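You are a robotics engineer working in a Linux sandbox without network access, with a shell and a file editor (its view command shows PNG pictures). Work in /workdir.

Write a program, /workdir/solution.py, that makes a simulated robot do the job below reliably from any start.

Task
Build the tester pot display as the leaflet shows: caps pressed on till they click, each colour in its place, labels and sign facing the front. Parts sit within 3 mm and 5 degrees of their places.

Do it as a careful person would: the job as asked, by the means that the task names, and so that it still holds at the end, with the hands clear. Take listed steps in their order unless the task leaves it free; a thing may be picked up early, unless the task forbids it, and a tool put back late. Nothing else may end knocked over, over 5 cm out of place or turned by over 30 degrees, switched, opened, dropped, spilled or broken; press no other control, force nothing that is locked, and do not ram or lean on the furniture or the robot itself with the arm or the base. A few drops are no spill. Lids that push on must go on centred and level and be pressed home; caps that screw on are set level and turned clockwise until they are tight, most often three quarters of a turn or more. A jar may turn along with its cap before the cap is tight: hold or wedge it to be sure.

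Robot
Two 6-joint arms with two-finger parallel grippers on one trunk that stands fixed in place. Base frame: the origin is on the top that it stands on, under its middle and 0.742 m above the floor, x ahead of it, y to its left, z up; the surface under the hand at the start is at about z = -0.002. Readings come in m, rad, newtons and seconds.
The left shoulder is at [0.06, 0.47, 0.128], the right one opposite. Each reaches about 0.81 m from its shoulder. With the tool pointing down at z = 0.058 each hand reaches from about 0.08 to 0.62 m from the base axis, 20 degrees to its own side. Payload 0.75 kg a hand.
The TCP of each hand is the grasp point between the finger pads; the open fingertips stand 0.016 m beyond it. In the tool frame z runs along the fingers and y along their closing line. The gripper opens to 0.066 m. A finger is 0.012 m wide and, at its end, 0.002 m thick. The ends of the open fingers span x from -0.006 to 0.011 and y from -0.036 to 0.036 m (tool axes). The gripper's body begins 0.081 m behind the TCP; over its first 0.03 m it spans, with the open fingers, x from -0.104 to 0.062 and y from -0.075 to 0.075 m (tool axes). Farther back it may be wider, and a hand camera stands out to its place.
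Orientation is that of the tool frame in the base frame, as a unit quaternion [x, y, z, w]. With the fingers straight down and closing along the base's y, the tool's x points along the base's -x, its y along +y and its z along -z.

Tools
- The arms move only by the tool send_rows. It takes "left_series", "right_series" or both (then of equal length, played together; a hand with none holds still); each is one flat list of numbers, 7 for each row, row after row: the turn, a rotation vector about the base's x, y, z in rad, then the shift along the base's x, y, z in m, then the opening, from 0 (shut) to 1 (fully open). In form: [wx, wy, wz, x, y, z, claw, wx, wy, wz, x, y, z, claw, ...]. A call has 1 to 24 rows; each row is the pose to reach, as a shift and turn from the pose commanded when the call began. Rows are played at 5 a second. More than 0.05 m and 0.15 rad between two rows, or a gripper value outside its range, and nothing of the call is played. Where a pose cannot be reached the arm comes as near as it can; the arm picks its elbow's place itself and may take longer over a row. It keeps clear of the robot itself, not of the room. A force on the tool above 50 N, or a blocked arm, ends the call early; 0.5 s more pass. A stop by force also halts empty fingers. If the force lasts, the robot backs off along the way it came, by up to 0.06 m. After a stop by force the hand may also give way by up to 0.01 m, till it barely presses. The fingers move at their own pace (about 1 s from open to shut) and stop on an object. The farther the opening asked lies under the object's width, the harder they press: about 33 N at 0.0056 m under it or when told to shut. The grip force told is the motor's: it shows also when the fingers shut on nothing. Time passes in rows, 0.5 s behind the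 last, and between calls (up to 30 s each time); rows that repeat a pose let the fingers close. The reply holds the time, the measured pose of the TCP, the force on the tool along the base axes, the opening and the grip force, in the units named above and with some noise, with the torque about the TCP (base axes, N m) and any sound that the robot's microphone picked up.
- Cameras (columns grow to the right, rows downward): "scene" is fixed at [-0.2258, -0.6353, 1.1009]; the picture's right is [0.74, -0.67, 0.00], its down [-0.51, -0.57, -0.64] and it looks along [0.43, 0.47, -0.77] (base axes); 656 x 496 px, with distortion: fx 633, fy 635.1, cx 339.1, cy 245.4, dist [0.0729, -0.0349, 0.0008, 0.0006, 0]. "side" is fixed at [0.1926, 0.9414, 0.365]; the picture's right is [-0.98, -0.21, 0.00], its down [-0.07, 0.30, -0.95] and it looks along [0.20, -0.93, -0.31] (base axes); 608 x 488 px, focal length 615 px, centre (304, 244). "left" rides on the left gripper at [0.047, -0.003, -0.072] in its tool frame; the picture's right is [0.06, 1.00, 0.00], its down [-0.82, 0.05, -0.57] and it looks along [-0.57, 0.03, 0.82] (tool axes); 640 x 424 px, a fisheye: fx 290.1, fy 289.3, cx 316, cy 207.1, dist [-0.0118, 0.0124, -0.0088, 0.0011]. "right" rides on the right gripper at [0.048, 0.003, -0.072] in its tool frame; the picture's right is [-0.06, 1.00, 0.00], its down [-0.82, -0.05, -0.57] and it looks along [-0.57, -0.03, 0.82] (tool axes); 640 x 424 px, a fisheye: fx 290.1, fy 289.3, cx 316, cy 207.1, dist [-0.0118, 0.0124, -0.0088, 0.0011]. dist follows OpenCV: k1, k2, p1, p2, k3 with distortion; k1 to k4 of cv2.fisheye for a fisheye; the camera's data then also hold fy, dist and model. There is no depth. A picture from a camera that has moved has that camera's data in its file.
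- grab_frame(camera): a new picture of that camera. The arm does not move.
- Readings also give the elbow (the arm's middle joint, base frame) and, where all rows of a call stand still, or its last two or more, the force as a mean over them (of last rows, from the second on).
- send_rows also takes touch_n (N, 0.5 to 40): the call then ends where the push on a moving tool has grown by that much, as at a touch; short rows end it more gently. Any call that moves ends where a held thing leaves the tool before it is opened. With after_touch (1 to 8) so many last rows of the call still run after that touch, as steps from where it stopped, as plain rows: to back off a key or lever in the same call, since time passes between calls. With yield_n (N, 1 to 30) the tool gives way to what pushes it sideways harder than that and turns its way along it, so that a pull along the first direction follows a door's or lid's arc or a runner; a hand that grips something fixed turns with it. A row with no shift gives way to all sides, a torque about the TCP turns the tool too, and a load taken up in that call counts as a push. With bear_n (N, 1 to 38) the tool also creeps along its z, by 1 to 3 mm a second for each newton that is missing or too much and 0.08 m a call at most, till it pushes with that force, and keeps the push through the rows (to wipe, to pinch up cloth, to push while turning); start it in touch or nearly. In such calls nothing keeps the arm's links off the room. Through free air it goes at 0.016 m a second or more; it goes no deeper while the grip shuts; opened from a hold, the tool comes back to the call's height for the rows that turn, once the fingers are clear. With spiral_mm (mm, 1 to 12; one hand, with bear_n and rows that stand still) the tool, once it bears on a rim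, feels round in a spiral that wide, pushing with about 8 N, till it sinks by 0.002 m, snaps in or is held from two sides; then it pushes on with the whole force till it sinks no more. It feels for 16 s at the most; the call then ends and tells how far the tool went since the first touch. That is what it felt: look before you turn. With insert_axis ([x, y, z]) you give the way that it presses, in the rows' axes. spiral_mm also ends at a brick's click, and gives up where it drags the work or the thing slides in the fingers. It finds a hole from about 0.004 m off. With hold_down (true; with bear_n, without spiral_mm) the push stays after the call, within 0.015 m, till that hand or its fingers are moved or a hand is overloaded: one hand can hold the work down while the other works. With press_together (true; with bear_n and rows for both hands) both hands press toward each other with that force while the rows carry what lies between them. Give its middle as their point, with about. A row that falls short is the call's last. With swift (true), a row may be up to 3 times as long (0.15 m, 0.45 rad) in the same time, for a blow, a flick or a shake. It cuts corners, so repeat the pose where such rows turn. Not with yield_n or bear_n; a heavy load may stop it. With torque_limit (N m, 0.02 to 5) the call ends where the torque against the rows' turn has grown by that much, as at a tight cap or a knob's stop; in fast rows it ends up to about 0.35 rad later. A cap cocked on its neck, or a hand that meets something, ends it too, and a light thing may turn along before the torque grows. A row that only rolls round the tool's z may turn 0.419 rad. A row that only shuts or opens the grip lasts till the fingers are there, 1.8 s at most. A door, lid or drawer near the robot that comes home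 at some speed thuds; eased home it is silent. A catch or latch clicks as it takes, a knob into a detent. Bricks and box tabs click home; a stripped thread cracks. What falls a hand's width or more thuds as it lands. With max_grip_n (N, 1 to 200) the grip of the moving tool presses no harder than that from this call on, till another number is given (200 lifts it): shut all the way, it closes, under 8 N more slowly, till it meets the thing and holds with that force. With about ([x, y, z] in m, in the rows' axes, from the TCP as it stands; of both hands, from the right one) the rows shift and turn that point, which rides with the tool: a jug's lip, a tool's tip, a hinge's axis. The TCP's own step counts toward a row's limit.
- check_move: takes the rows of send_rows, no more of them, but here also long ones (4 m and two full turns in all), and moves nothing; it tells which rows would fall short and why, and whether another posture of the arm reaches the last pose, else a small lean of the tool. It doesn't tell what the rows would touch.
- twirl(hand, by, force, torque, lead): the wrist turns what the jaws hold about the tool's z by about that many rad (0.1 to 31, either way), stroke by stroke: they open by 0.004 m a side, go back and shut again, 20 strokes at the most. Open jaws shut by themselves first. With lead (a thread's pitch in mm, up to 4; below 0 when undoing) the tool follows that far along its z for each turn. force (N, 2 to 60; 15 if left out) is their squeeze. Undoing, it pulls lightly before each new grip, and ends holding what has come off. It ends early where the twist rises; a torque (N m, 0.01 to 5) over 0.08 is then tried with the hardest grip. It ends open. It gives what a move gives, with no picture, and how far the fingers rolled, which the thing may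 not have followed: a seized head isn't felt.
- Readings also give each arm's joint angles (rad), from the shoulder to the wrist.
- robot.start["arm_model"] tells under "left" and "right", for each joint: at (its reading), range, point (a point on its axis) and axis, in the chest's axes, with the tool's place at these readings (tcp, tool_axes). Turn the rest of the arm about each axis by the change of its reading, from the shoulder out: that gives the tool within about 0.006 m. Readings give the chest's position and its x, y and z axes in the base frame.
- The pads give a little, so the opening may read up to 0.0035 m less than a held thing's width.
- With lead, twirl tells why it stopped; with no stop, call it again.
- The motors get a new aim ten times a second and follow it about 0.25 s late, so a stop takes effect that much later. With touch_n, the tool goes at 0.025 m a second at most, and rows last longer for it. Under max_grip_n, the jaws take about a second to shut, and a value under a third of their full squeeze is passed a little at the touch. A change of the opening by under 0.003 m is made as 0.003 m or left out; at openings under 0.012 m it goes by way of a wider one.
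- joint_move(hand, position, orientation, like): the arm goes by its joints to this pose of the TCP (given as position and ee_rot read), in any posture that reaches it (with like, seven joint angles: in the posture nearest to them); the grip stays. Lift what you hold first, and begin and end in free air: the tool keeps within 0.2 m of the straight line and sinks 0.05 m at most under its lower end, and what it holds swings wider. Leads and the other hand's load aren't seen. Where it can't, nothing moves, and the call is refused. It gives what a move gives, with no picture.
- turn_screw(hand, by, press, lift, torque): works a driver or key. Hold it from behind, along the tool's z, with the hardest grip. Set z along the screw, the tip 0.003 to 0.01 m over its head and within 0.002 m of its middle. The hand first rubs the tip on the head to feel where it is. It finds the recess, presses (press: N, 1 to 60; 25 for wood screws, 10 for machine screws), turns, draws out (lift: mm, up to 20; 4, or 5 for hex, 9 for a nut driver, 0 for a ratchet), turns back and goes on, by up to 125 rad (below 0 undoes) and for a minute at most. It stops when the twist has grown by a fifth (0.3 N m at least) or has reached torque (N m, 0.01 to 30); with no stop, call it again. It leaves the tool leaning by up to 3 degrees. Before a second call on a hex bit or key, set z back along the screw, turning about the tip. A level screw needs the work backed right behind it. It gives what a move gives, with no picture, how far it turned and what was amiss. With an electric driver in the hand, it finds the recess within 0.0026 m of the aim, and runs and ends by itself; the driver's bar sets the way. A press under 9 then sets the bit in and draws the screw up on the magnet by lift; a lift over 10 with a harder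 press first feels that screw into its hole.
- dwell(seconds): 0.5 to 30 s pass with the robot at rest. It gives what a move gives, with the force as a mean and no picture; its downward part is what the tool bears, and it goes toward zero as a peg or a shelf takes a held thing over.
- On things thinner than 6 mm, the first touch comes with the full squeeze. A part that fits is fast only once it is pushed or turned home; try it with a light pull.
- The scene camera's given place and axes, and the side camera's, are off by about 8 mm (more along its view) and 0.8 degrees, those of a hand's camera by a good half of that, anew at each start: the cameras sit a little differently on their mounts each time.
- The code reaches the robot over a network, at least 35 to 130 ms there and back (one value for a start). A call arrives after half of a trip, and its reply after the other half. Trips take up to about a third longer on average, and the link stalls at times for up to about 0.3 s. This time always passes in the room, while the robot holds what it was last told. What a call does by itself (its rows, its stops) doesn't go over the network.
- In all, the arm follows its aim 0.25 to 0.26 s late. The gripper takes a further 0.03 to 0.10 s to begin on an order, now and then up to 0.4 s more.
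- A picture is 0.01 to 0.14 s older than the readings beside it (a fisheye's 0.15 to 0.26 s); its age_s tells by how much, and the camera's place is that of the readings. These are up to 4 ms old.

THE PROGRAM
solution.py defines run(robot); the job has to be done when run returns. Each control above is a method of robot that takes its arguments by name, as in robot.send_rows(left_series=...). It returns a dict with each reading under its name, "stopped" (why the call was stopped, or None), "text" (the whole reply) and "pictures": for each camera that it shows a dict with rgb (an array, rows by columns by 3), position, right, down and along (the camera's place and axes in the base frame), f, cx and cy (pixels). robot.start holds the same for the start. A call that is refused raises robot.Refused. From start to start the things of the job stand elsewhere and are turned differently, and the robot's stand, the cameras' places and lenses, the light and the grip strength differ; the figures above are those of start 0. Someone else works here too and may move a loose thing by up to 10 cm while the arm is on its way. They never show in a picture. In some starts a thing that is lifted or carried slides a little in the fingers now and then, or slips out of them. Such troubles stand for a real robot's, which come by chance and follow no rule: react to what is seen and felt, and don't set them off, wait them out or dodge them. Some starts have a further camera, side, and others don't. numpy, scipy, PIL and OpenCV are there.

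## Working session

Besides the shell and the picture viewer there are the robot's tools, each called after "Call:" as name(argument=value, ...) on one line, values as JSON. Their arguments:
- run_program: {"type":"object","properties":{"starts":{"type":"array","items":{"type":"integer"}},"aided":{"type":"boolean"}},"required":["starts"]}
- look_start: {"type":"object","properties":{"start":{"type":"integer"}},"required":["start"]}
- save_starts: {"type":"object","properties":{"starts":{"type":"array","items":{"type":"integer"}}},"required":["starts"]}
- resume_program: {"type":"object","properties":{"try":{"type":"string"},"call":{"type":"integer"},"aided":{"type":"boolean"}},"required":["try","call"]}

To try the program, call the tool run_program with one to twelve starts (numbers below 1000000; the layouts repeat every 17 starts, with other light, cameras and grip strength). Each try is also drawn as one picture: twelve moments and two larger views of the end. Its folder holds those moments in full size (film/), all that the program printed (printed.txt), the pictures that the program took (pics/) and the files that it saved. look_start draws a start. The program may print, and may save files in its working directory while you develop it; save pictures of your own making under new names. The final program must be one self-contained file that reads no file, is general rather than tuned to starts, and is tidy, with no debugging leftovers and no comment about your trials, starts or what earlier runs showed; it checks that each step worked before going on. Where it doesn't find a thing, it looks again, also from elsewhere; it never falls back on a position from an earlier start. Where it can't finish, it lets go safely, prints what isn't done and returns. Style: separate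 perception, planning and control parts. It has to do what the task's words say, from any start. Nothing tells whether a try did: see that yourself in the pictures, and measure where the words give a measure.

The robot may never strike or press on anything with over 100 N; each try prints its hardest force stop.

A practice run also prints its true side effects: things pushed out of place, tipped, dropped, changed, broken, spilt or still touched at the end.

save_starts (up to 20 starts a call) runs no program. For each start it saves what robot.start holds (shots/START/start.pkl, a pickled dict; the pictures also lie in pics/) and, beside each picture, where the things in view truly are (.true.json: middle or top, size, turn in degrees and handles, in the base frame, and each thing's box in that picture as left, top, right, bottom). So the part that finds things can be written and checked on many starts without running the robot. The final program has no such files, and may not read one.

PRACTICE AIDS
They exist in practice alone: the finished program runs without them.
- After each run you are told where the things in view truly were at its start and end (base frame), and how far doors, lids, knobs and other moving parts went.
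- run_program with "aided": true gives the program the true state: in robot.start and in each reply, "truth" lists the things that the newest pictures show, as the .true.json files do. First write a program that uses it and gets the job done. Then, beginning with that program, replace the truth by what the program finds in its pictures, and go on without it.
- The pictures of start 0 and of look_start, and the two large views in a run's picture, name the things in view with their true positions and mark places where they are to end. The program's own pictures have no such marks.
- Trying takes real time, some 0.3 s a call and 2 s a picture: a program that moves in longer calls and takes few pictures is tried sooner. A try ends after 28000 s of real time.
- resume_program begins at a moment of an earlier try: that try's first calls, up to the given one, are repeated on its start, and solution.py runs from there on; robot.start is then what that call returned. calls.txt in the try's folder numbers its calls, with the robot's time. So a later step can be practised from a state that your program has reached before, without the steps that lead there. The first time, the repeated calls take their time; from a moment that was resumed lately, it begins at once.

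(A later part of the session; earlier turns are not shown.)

View /workdir/view/a.png

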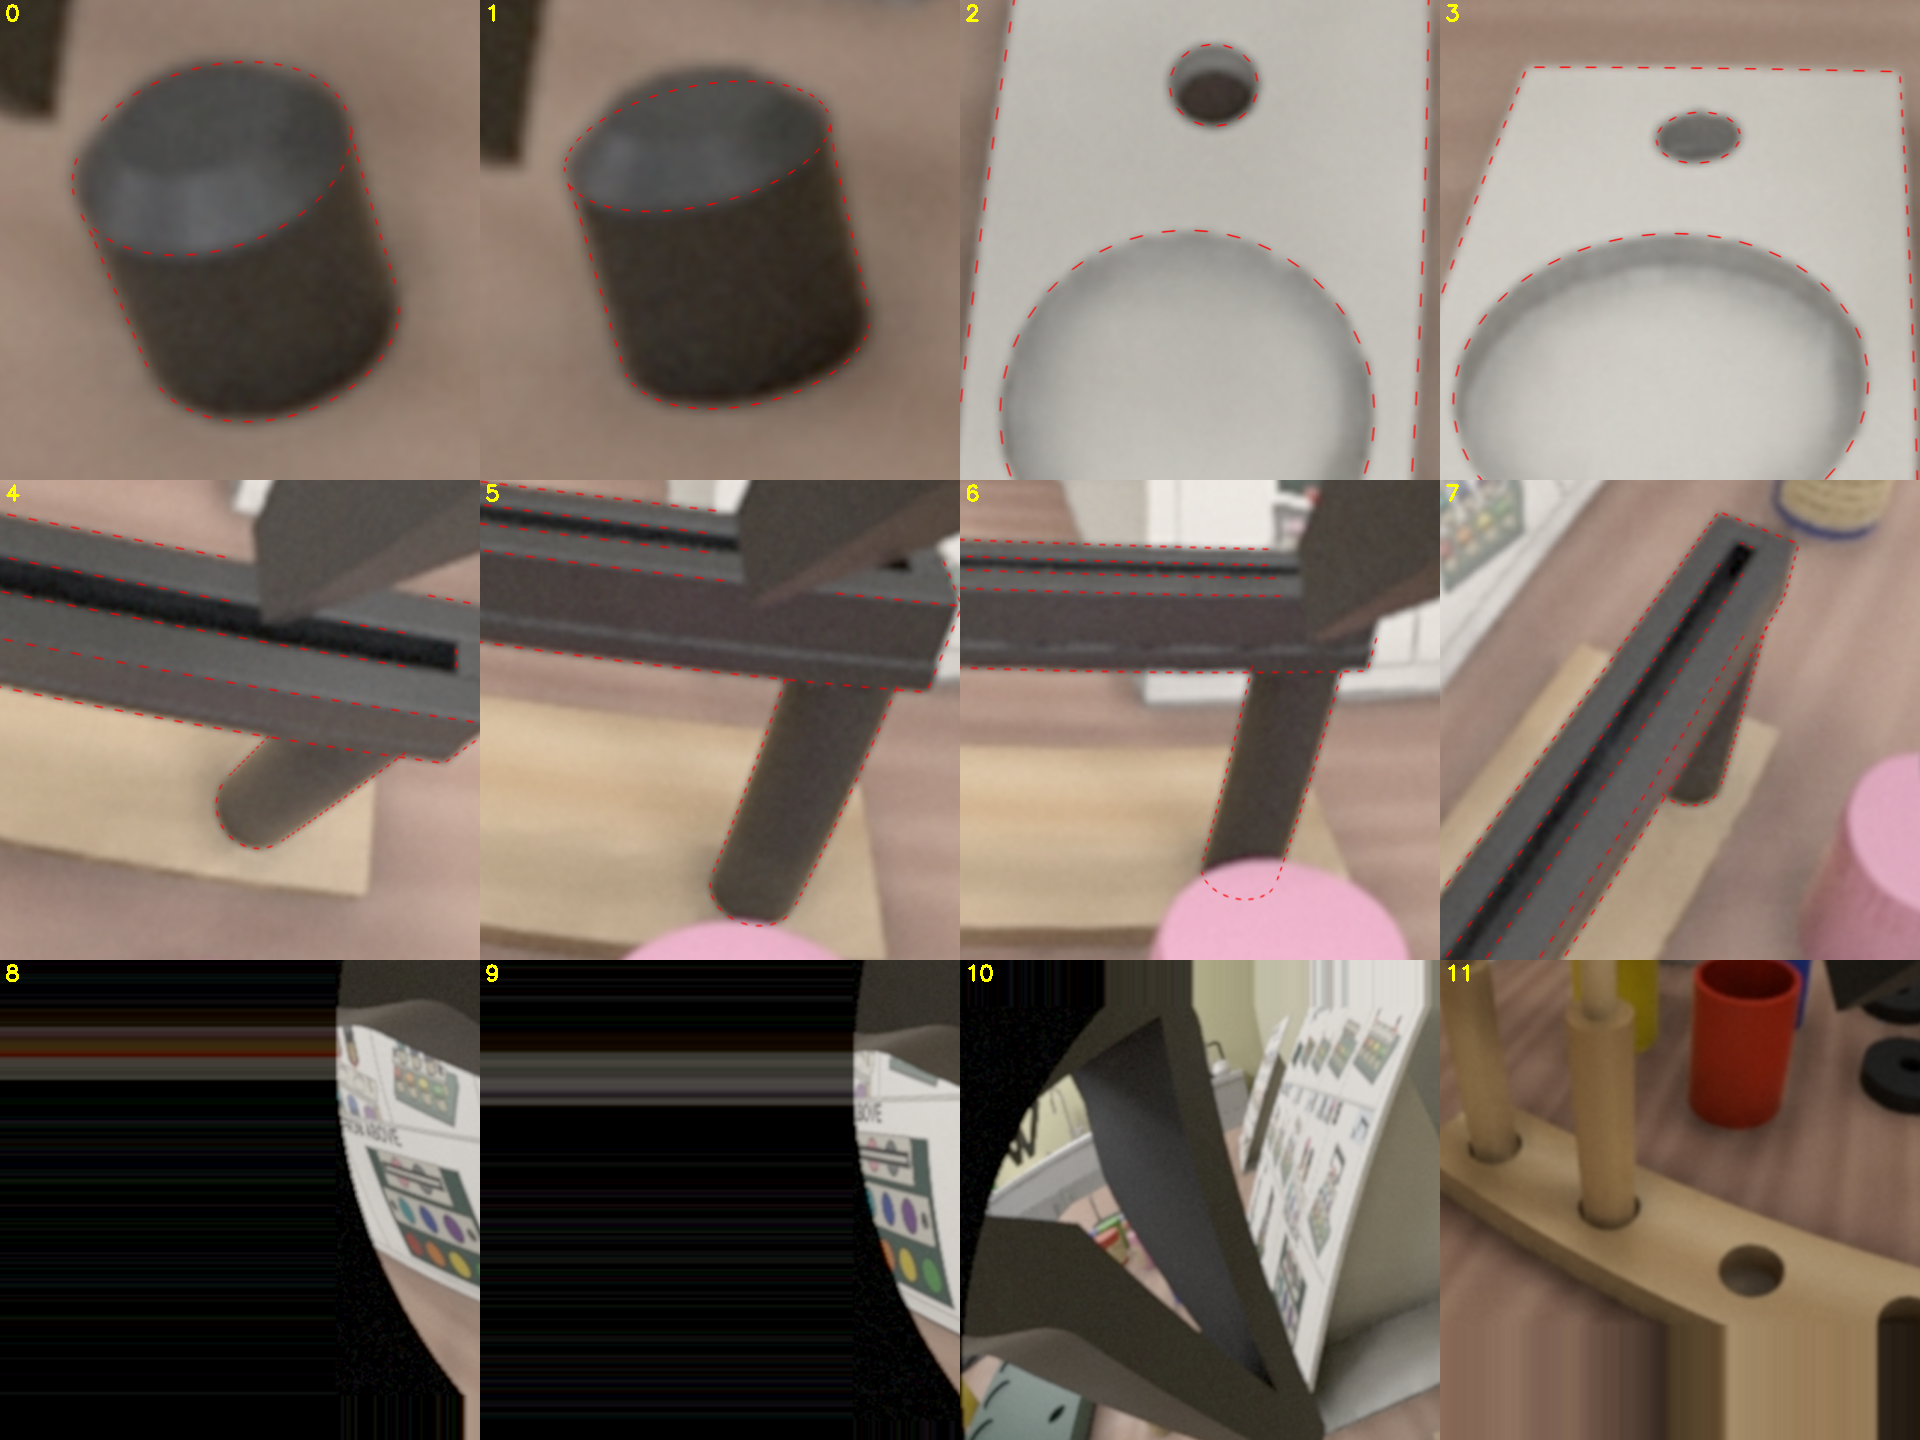

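```bash
cd /workdir && ls -la . src dev data | head -120 && cat src/10_geometry.py src/20_solids.py
```

```text
.:
total 48
drwxr-xr-x 10 agent agent 4096 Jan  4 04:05 .
drwxr-xr-x 22 root  root  4096 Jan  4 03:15 ..
drwxr-xr-x  2 agent agent 4096 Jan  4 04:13 data
drwxr-xr-x  3 agent agent 4096 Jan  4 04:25 dev
drwxr-xr-x  2 agent agent 4096 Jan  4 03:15 pics
drwxr-xr-x 29 agent agent 4096 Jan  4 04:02 runs
drwxr-xr-x 19 agent agent 4096 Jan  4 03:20 shots
-rw-r--r--  1 agent agent 1326 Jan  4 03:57 solution.py
drwxr-xr-x  2 agent agent 4096 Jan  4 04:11 src
drwxr-xr-x  3 agent agent 4096 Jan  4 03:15 start0
drwxr-xr-x  2 agent agent 4096 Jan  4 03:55 view

data:
total 600360
drwxr-xr-x  2 agent agent     4096 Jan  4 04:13 .
drwxr-xr-x 10 agent agent     4096 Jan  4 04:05 ..
-rw-r--r--  1 agent agent    20532 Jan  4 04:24 cal0.pkl
-rw-r--r--  1 agent agent    16668 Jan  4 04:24 cal1.pkl
-rw-r--r--  1 agent agent    17956 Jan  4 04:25 cal10.pkl
-rw-r--r--  1 agent agent    17956 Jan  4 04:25 cal11.pkl
-rw-r--r--  1 agent agent    18600 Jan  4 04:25 cal12.pkl
-rw-r--r--  1 agent agent    17956 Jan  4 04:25 cal13.pkl
-rw-r--r--  1 agent agent    18600 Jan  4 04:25 cal14.pkl
-rw-r--r--  1 agent agent    18600 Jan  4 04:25 cal15.pkl
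-rw-r--r--  1 agent agent    19244 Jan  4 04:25 cal16.pkl
-rw-r--r--  1 agent agent    19888 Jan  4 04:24 cal2.pkl
-rw-r--r--  1 agent agent    17956 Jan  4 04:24 cal3.pkl
-rw-r--r--  1 agent agent    16668 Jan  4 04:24 cal4.pkl
-rw-r--r--  1 agent agent    19888 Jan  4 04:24 cal5.pkl
-rw-r--r--  1 agent agent    18600 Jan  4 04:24 cal6.pkl
-rw-r--r--  1 agent agent    14736 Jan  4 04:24 cal7.pkl
-rw-r--r--  1 agent agent    18600 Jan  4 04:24 cal8.pkl
-rw-r--r--  1 agent agent    17956 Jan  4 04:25 cal9.pkl
-rw-r--r--  1 agent agent     5777 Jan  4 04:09 mounts.pkl
-rw-r--r--  1 agent agent 36235408 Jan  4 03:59 survey0.pkl
-rw-r--r--  1 agent agent 36235409 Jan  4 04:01 survey1.pkl
-rw-r--r--  1 agent agent 36235415 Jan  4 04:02 survey10.pkl
-rw-r--r--  1 agent agent 36235417 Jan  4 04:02 survey11.pkl
-rw-r--r--  1 agent agent 36235415 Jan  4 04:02 survey12.pkl
-rw-r--r--  1 agent agent 36235410 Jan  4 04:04 survey13.pkl
-rw-r--r--  1 agent agent 35417179 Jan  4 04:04 survey14.pkl
-rw-r--r--  1 agent agent 36235410 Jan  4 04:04 survey15.pkl
-rw-r--r--  1 agent agent 36235418 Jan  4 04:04 survey16.pkl
-rw-r--r--  1 agent agent 36235403 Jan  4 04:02 survey2.pkl
-rw-r--r--  1 agent agent 36235406 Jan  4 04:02 survey3.pkl
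-rw-r--r--  1 agent agent 35417164 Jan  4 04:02 survey4.pkl
-rw-r--r--  1 agent agent 36235417 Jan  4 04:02 survey5.pkl
-rw-r--r--  1 agent agent 36235398 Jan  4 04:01 survey6.pkl
-rw-r--r--  1 agent agent 36235406 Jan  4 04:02 survey7.pkl
-rw-r--r--  1 agent agent 36235409 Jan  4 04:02 survey8.pkl
-rw-r--r--  1 agent agent 36235416 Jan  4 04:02 survey9.pkl

dev:
total 42328
drwxr-xr-x  3 agent agent     4096 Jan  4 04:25 .
drwxr-xr-x 10 agent agent     4096 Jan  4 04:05 ..
drwxr-xr-x  2 agent agent     4096 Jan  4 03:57 __pycache__
-rw-r--r--  1 agent agent     2864 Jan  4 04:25 cal1.py
-rw-r--r--  1 agent agent     2232 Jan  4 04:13 cal2.py
-rw-r--r--  1 agent agent      265 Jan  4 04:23 cal3.py
-rw-r--r--  1 agent agent     1870 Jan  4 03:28 cam.py
-rw-r--r--  1 agent agent      244 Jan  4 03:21 crop.py
-rw-r--r--  1 agent agent     1022 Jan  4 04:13 dim1.py
-rw-r--r--  1 agent agent     1612 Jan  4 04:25 dim2.py
-rw-r--r--  1 agent agent     2363 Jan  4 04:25 dim3.py
-rw-r--r--  1 agent agent     1623 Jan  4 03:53 fing.py
-rw-r--r--  1 agent agent     1387 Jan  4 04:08 fing2.py
-rw-r--r--  1 agent agent     1338 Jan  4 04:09 fing3.py
-rw-r--r--  1 agent agent      777 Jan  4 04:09 fing4.py
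-rw-r--r--  1 agent agent 43204282 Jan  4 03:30 fit0.pkl
-rw-r--r--  1 agent agent     4033 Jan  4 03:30 fit0.py
-rw-r--r--  1 agent agent      871 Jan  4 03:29 fit1.py
-rw-r--r--  1 agent agent     2007 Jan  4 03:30 fit2.py
-rw-r--r--  1 agent agent     2466 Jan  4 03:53 fit3.py
-rw-r--r--  1 agent agent     2274 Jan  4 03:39 kin.py
-rw-r--r--  1 agent agent     1784 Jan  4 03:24 lab.py
-rw-r--r--  1 agent agent      967 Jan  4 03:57 lab2.py
-rw-r--r--  1 agent agent      728 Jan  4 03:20 list.py
-rw-r--r--  1 agent agent      244 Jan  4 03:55 load.py
-rw-r--r--  1 agent agent      801 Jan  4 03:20 mont.py
-rw-r--r--  1 agent agent     3453 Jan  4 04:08 pt.py
-rw-r--r--  1 agent agent      670 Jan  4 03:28 t1.py
-rw-r--r--  1 agent agent      835 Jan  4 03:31 t2.py
-rw-r--r--  1 agent agent     1163 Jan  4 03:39 t3.py
-rw-r--r--  1 agent agent     1012 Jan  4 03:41 t4.py
-rw-r--r--  1 agent agent      341 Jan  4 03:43 t5.py
-rw-r--r--  1 agent agent     1118 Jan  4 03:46 t6.py
-rw-r--r--  1 agent agent      344 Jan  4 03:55 t7.py
-rw-r--r--  1 agent agent      727 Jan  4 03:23 tile.py

src:
total 56
drwxr-xr-x  2 agent agent  4096 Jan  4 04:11 .
drwxr-xr-x 10 agent agent  4096 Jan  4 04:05 ..
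-rw-r--r--  1 agent agent  5923 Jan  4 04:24 10_geometry.py
-rw-r--r--  1 agent agent  7662 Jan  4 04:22 20_solids.py
-rw-r--r--  1 agent agent  2888 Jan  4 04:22 25_kit.py
-rw-r--r--  1 agent agent 12118 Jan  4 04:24 30_view.py
-rw-r--r--  1 agent agent  5363 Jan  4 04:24 35_calibration.py
-rw-r--r--  1 agent agent  6567 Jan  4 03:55 60_arm.py
"""Build the tester pot display with two arms and their hand cameras.

The file has five parts: geometry, the shapes of the kit, perception, planning and control.
Lengths are in metres, angles in radians, and a pose is a 4 x 4 matrix in the robot's base frame.
"""
import itertools
from dataclasses import dataclass, field

import cv2
import numpy as np
from scipy.optimize import least_squares, linear_sum_assignment
from scipy.spatial.transform import Rotation

MM = 0.001
DEG = np.pi / 180


class Setback(Exception):
    """A step did not work out; the caller may look again and try another way."""


# ======================================================================================
# Geometry
# ======================================================================================

def shift(x=0.0, y=0.0, z=0.0):
    x, y, z = np.broadcast_arrays(x, y, z)
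    pose = np.tile(np.eye(4), x.shape + (1, 1))
    pose[..., 0, 3], pose[..., 1, 3], pose[..., 2, 3] = x, y, z
    return pose


def turn(axis, angle):
    """Rotation about the x (0), y (1) or z (2) axis; the angle may be an array."""
    angle = np.asarray(angle, float)
    i, j = (axis + 1) % 3, (axis + 2) % 3
    pose = np.tile(np.eye(4), angle.shape + (1, 1))
    pose[..., i, i] = pose[..., j, j] = np.cos(angle)
    pose[..., j, i] = np.sin(angle)
    pose[..., i, j] = -pose[..., j, i]
    return pose


def make_pose(rotation, position):
    pose = np.eye(4)
    pose[:3, :3], pose[:3, 3] = rotation, position
    return pose


def from_twist(twist):
    """Pose from a shift and a rotation vector."""
    return make_pose(cv2.Rodrigues(np.asarray(twist[3:], float))[0], twist[:3])


def to_twist(pose):
    return np.r_[pose[:3, 3], Rotation.from_matrix(pose[:3, :3]).as_rotvec()]


def invert(pose):
    return np.linalg.inv(pose)


def carry(pose, points):
    """Points of a frame in its parent frame; several poses give several sets of points."""
    points = np.asarray(points)
    if pose.ndim == 2:
        return points @ pose[:3, :3].T + pose[:3, 3]
    return points @ np.swapaxes(pose[..., :3, :3], -1, -2) + pose[..., None, :3, 3]


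def unit(vectors):
    return vectors / (np.linalg.norm(vectors, axis=-1, keepdims=True) + 1e-12)


def wrap(angle, period=2 * np.pi):
    return (angle + period / 2) % period - period / 2


def heading(pose):
    return np.arctan2(pose[..., 1, 0], pose[..., 0, 0])


def lean(pose):
    """Angle between the pose's z axis and its parent's."""
    return np.arccos(np.clip(pose[..., 2, 2], -1, 1))


def blend(start, end, count):
    """Poses along the straight way from start (left out) to end."""
    step = to_twist(invert(start) @ end)
    return np.array([start @ from_twist(step * share) for share in np.arange(1, count + 1) / count])


class Linkage:
    """Kinematics of one arm: waist, shoulder, elbow, forearm roll, wrist pitch, wrist roll."""

    UPPER = np.array([0.05964, 0.0, 0.3])
    FOREARM = 0.3
    HAND = 0.1997
    LOWEST = np.array([-2.95, -1.75, 0.42, -2.95, 0.22, -2.95])
    HIGHEST = np.array([2.95, 1.15, 2.95, 2.95, 2.05, 2.95])

    def __init__(self, side, stand_error=np.zeros(5)):
        self.sign = 1 if side == "left" else -1
        self.root = shift(0.06, 0.47 * self.sign, 0.128) @ from_twist(np.r_[stand_error, 0])
        self.shoulder = self.root[:3, 3]

    def frames(self, joints):
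        """Frames of the upper arm, the forearm and the tool; joints may be an array of postures."""
        q = np.moveaxis(np.asarray(joints, float), -1, 0)
        upper = self.root @ turn(2, -self.sign * q[0]) @ turn(1, q[1])
        fore = upper @ shift(*self.UPPER) @ turn(1, q[2])
        wrist = fore @ shift(z=self.FOREARM) @ turn(2, -self.sign * q[3]) @ turn(1, q[4])
        return upper, fore, wrist @ turn(2, -self.sign * q[5]) @ shift(z=self.HAND)

    def tool(self, joints):
        return self.frames(joints)[2]

    def solve(self, tool):
        """Elbow-up joint angles for tool poses; a pose out of reach gets the stretched arm."""
        tool = invert(self.root) @ tool
        wrist = tool[..., :3, 3] - self.HAND * tool[..., :3, 2]
        out, up = np.hypot(wrist[..., 0], wrist[..., 1]), wrist[..., 2]
        upper, kink = np.linalg.norm(self.UPPER), np.arctan2(self.UPPER[0], self.UPPER[2])
        cosine = (out ** 2 + up ** 2 - upper ** 2 - self.FOREARM ** 2) / (2 * upper * self.FOREARM)
        bend = np.arccos(np.clip(cosine, -1, 1))
        waist = np.arctan2(wrist[..., 1], wrist[..., 0])
        pitch = np.arctan2(out, up) - kink - np.arctan2(self.FOREARM * np.sin(bend),
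                                                        upper + self.FOREARM * np.cos(bend))
        rest = turn(1, -pitch - bend - kink) @ turn(2, -waist) @ tool
        return np.stack([-self.sign * waist, pitch, bend + kink,
                         -self.sign * np.arctan2(rest[..., 1, 2], rest[..., 0, 2]), lean(rest),
                         -self.sign * np.arctan2(rest[..., 2, 1], -rest[..., 2, 0])], -1)

    def allows(self, joints):
        return ((joints >= self.LOWEST) & (joints <= self.HIGHEST)).all(-1)

    def jacobian(self, joints, point=(0, 0, 0)):
        """Shift of a point of the tool, and turn of the tool, for each joint's motion."""
        tools = self.tool(joints + np.vstack([np.zeros(6), 1e-5 * np.eye(6)])) @ shift(*point)
        turns = Rotation.from_matrix(tools[1:, :3, :3] @ tools[0, :3, :3].T).as_rotvec()
        return np.hstack([tools[1:, :3, 3] - tools[0, :3, 3], turns]).T / 1e-5

    def weight_torques(self, joints):
        """Torque that the weight of the links puts on each joint."""
        upper, fore, tool = self.frames(joints + np.vstack([np.zeros(6), 1e-5 * np.eye(6)]))
        elbow, wrist = fore[:, 2, 3], tool[:, 2, 3] - self.HAND * tool[:, 2, 2]
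        energy = 9.81 * (0.4 * elbow + 0.375 * (elbow + wrist) + 0.6 * (wrist + 0.08 * tool[:, 2, 2]))
        return (energy[0] - energy[1:]) / 1e-5


class Solids:
    """A set of boxes and drums, for lines of sight and for clearances."""

    def __init__(self, poses=(), halves=(), drums=()):
        self.poses = np.array(poses, float).reshape(-1, 4, 4)
        self.halves = np.array(halves, float).reshape(-1, 3)
        self.drums = np.array(drums, bool)

    def __add__(self, other):
        return Solids(np.r_[self.poses, other.poses], np.r_[self.halves, other.halves],
                      np.r_[self.drums, other.drums])

    def at(self, pose):
        return Solids(pose @ self.poses, self.halves, self.drums)

    def grown(self, margin):
        return Solids(self.poses, np.maximum(self.halves + margin, 0.2 * MM), self.drums)

    def near(self, point, distance):
        keep = self.distances(np.reshape(point, (1, 3)))[:, 0] < distance
        return Solids(self.poses[keep], self.halves[keep], self.drums[keep])

    def local(self, points):
        return (points[None] - self.poses[:, None, :3, 3]) @ self.poses[:, :3, :3]

    def distances(self, points):
        """Signed distance of each point from each solid."""
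        local = np.abs(self.local(points))
        excess = local - self.halves[:, None]
        radial = np.hypot(local[self.drums, :, 0], local[self.drums, :, 1])
        excess[self.drums, :, 0] = radial - self.halves[self.drums, :1]
        excess[self.drums, :, 1] = -1
        outside = np.maximum(excess, 0)
        deepest = np.maximum(np.maximum(excess[..., 0], excess[..., 1]), excess[..., 2])
        return np.sqrt(np.einsum("mnk,mnk->mn", outside, outside)) + np.minimum(deepest, 0)

    def distance(self, points):
        return self.distances(points).min(0, initial=1.0)

    def hide(self, eye, points):
        """Which points lie behind a solid, seen from the eye."""
        start = self.local(eye[None])
        ray = self.local(points) - start
        ray[np.abs(ray) < 1e-9] = 1e-9
        middle, span = -start / ray, self.halves[:, None] / np.abs(ray)
        flat, foot = ray[self.drums, :, :2], start[self.drums, :, :2]
        square = (flat ** 2).sum(-1)
        nearest = -(flat * foot).sum(-1) / square
        chord = nearest ** 2 - ((foot ** 2).sum(-1) - self.halves[self.drums, :1] ** 2) / square
        middle[self.drums, :, :2] = nearest[..., None]
        span[self.drums, :, :2] = np.where(chord > 0, np.sqrt(np.abs(chord)), -1)[..., None]
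        enter, leave = (middle - span).max(-1), (middle + span).min(-1)
        return ((enter < leave) & (enter < 1) & (leave > 0)).any(0)


def box(low, high):
    low, high = np.array(low, float), np.array(high, float)
    return Solids(shift(*(low + high) / 2), (high - low) / 2, [False])


def drum(radius, bottom, top, x=0.0, y=0.0):
    return Solids(shift(x, y, (bottom + top) / 2), [radius, radius, (top - bottom) / 2], [True])


def rod(start, end, radius):
    axis = unit(end - start)
    side = unit(np.cross(axis, [0.3, 0.5, 0.8]))
    pose = make_pose(np.c_[side, np.cross(axis, side), axis], (start + end) / 2)
    return Solids(pose, [radius, radius, np.linalg.norm(end - start) / 2], [True])


UP = np.array([0.0, 0.0, 1.0])


class Shape:
    """What a kind of thing looks like: its solids, and the edges that a picture shows of it.

    An edge sample holds its place, its direction (as long as the piece it stands for), the normals
    of the two faces that meet there, and the way to its darker side if that is known.
    `tone` is -1 for a thing darker than what lies round it and 1 for a lighter one.
    """

    def __init__(self, tone=0, spacing=3 * MM):
        self.tone, self.spacing = tone, spacing
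        self.solids = Solids()
        self.edges = np.zeros((0, 5, 3))
        self.flanks = np.zeros((0, 6))

    def _shares(self, length, least=2):
        count = max(least, int(round(length / self.spacing)))
        return (np.arange(count)[:, None] + 0.5) / count

    def _add(self, points, pieces, first, second, darker=None):
        darker = self.tone * (np.asarray(first) + second) if darker is None else darker
        self.edges = np.r_[self.edges, np.stack(np.broadcast_arrays(points, pieces, first, second, darker), 1)]

    def line(self, start, end, first, second, darker=None):
        start, way = np.array(start, float), np.subtract(end, start)
        shares = self._shares(np.linalg.norm(way))
        self._add(start + shares * way, way / len(shares), np.array(first, float), np.array(second, float), darker)

    def circle(self, radius, z, x=0.0, y=0.0, face=1, sunk=False):
        """The rim of a drum's top (face 1) or bottom (face -1), or that of a hole sunk into a top."""
        angles = 2 * np.pi * self._shares(2 * np.pi * radius, least=12)[:, 0]
        out = np.c_[np.cos(angles), np.sin(angles), 0 * angles]
        pieces = np.cross(UP, out) * 2 * np.pi * radius / len(angles)
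        self._add([x, y, z] + radius * out, pieces, face * UP, face * UP if sunk else out, -out if sunk else None)

    def flank(self, radius, bottom, top, x=0.0, y=0.0, top_radius=None):
        """A round side, whose outline depends on where it is seen from."""
        growth = 0 if top_radius is None else top_radius - radius
        shares = self._shares(top - bottom)
        rows = np.broadcast_arrays(x, y, bottom + shares * (top - bottom), radius + shares * growth,
                                   growth / (top - bottom), (top - bottom) / len(shares))
        self.flanks = np.r_[self.flanks, np.hstack(rows)]

    def add_drum(self, radius, bottom, top, x=0.0, y=0.0, rims=(-1, 1)):
        self.solids += drum(radius, bottom, top, x, y)
        self.flank(radius, bottom, top, x, y)
        for face in rims:
            self.circle(radius, top if face > 0 else bottom, x, y, face)

    def add_box(self, length, width, bottom, top, foot=True):
        self.solids += box([-length / 2, -width / 2, bottom], [length / 2, width / 2, top])
        middle, half = np.array([0, 0, bottom + top]) / 2, np.diag([length, width, top - bottom]) / 2
        for axis, a, b in itertools.product(range(3), (-1, 1), (-1, 1)):
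            first, second = a * half[axis - 1], b * half[axis - 2]
            centre = middle + first + second
            if foot or centre[2] >= middle[2]:
                self.line(centre - half[axis], centre + half[axis], unit(first), unit(second))

    def outline(self, eye):
        """Places, directions and darker sides of the edges that face an eye in the thing's frame."""
        points, pieces, first, second, darker = np.moveaxis(self.edges, 1, 0)
        sight = unit(eye - points)
        facing = np.sort([(first * sight).sum(1), (second * sight).sum(1)], 0)
        crease = (facing[0] > 0) & ((first * second).sum(1) < 0.99)
        keep = (facing[1] > 0.08) & ~(crease & (facing[0] < 0.15))
        parts = [(points[keep], pieces[keep], (darker * ~crease[:, None])[keep])]
        centres, (radii, slopes, lengths) = self.flanks[:, :3], self.flanks[:, 3:].T
        offset = eye - centres
        cosine = (radii + slopes * offset[:, 2]) / (np.hypot(offset[:, 0], offset[:, 1]) + 1e-9)
        keep = np.abs(cosine) < 0.97
        for sign in (-1, 1):
            angles = np.arctan2(offset[:, 1], offset[:, 0]) + sign * np.arccos(np.clip(cosine, -1, 1))
            out = np.c_[np.cos(angles), np.sin(angles), 0 * angles]
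            parts.append(((centres + radii[:, None] * out)[keep],
                          ((UP + slopes[:, None] * out) * lengths[:, None])[keep], self.tone * out[keep]))
        points, pieces, darker = (np.vstack(column) for column in zip(*parts))
        keep = ~self.solids.grown(-0.6 * MM).hide(eye, points)
        return points[keep], pieces[keep], darker[keep]
```

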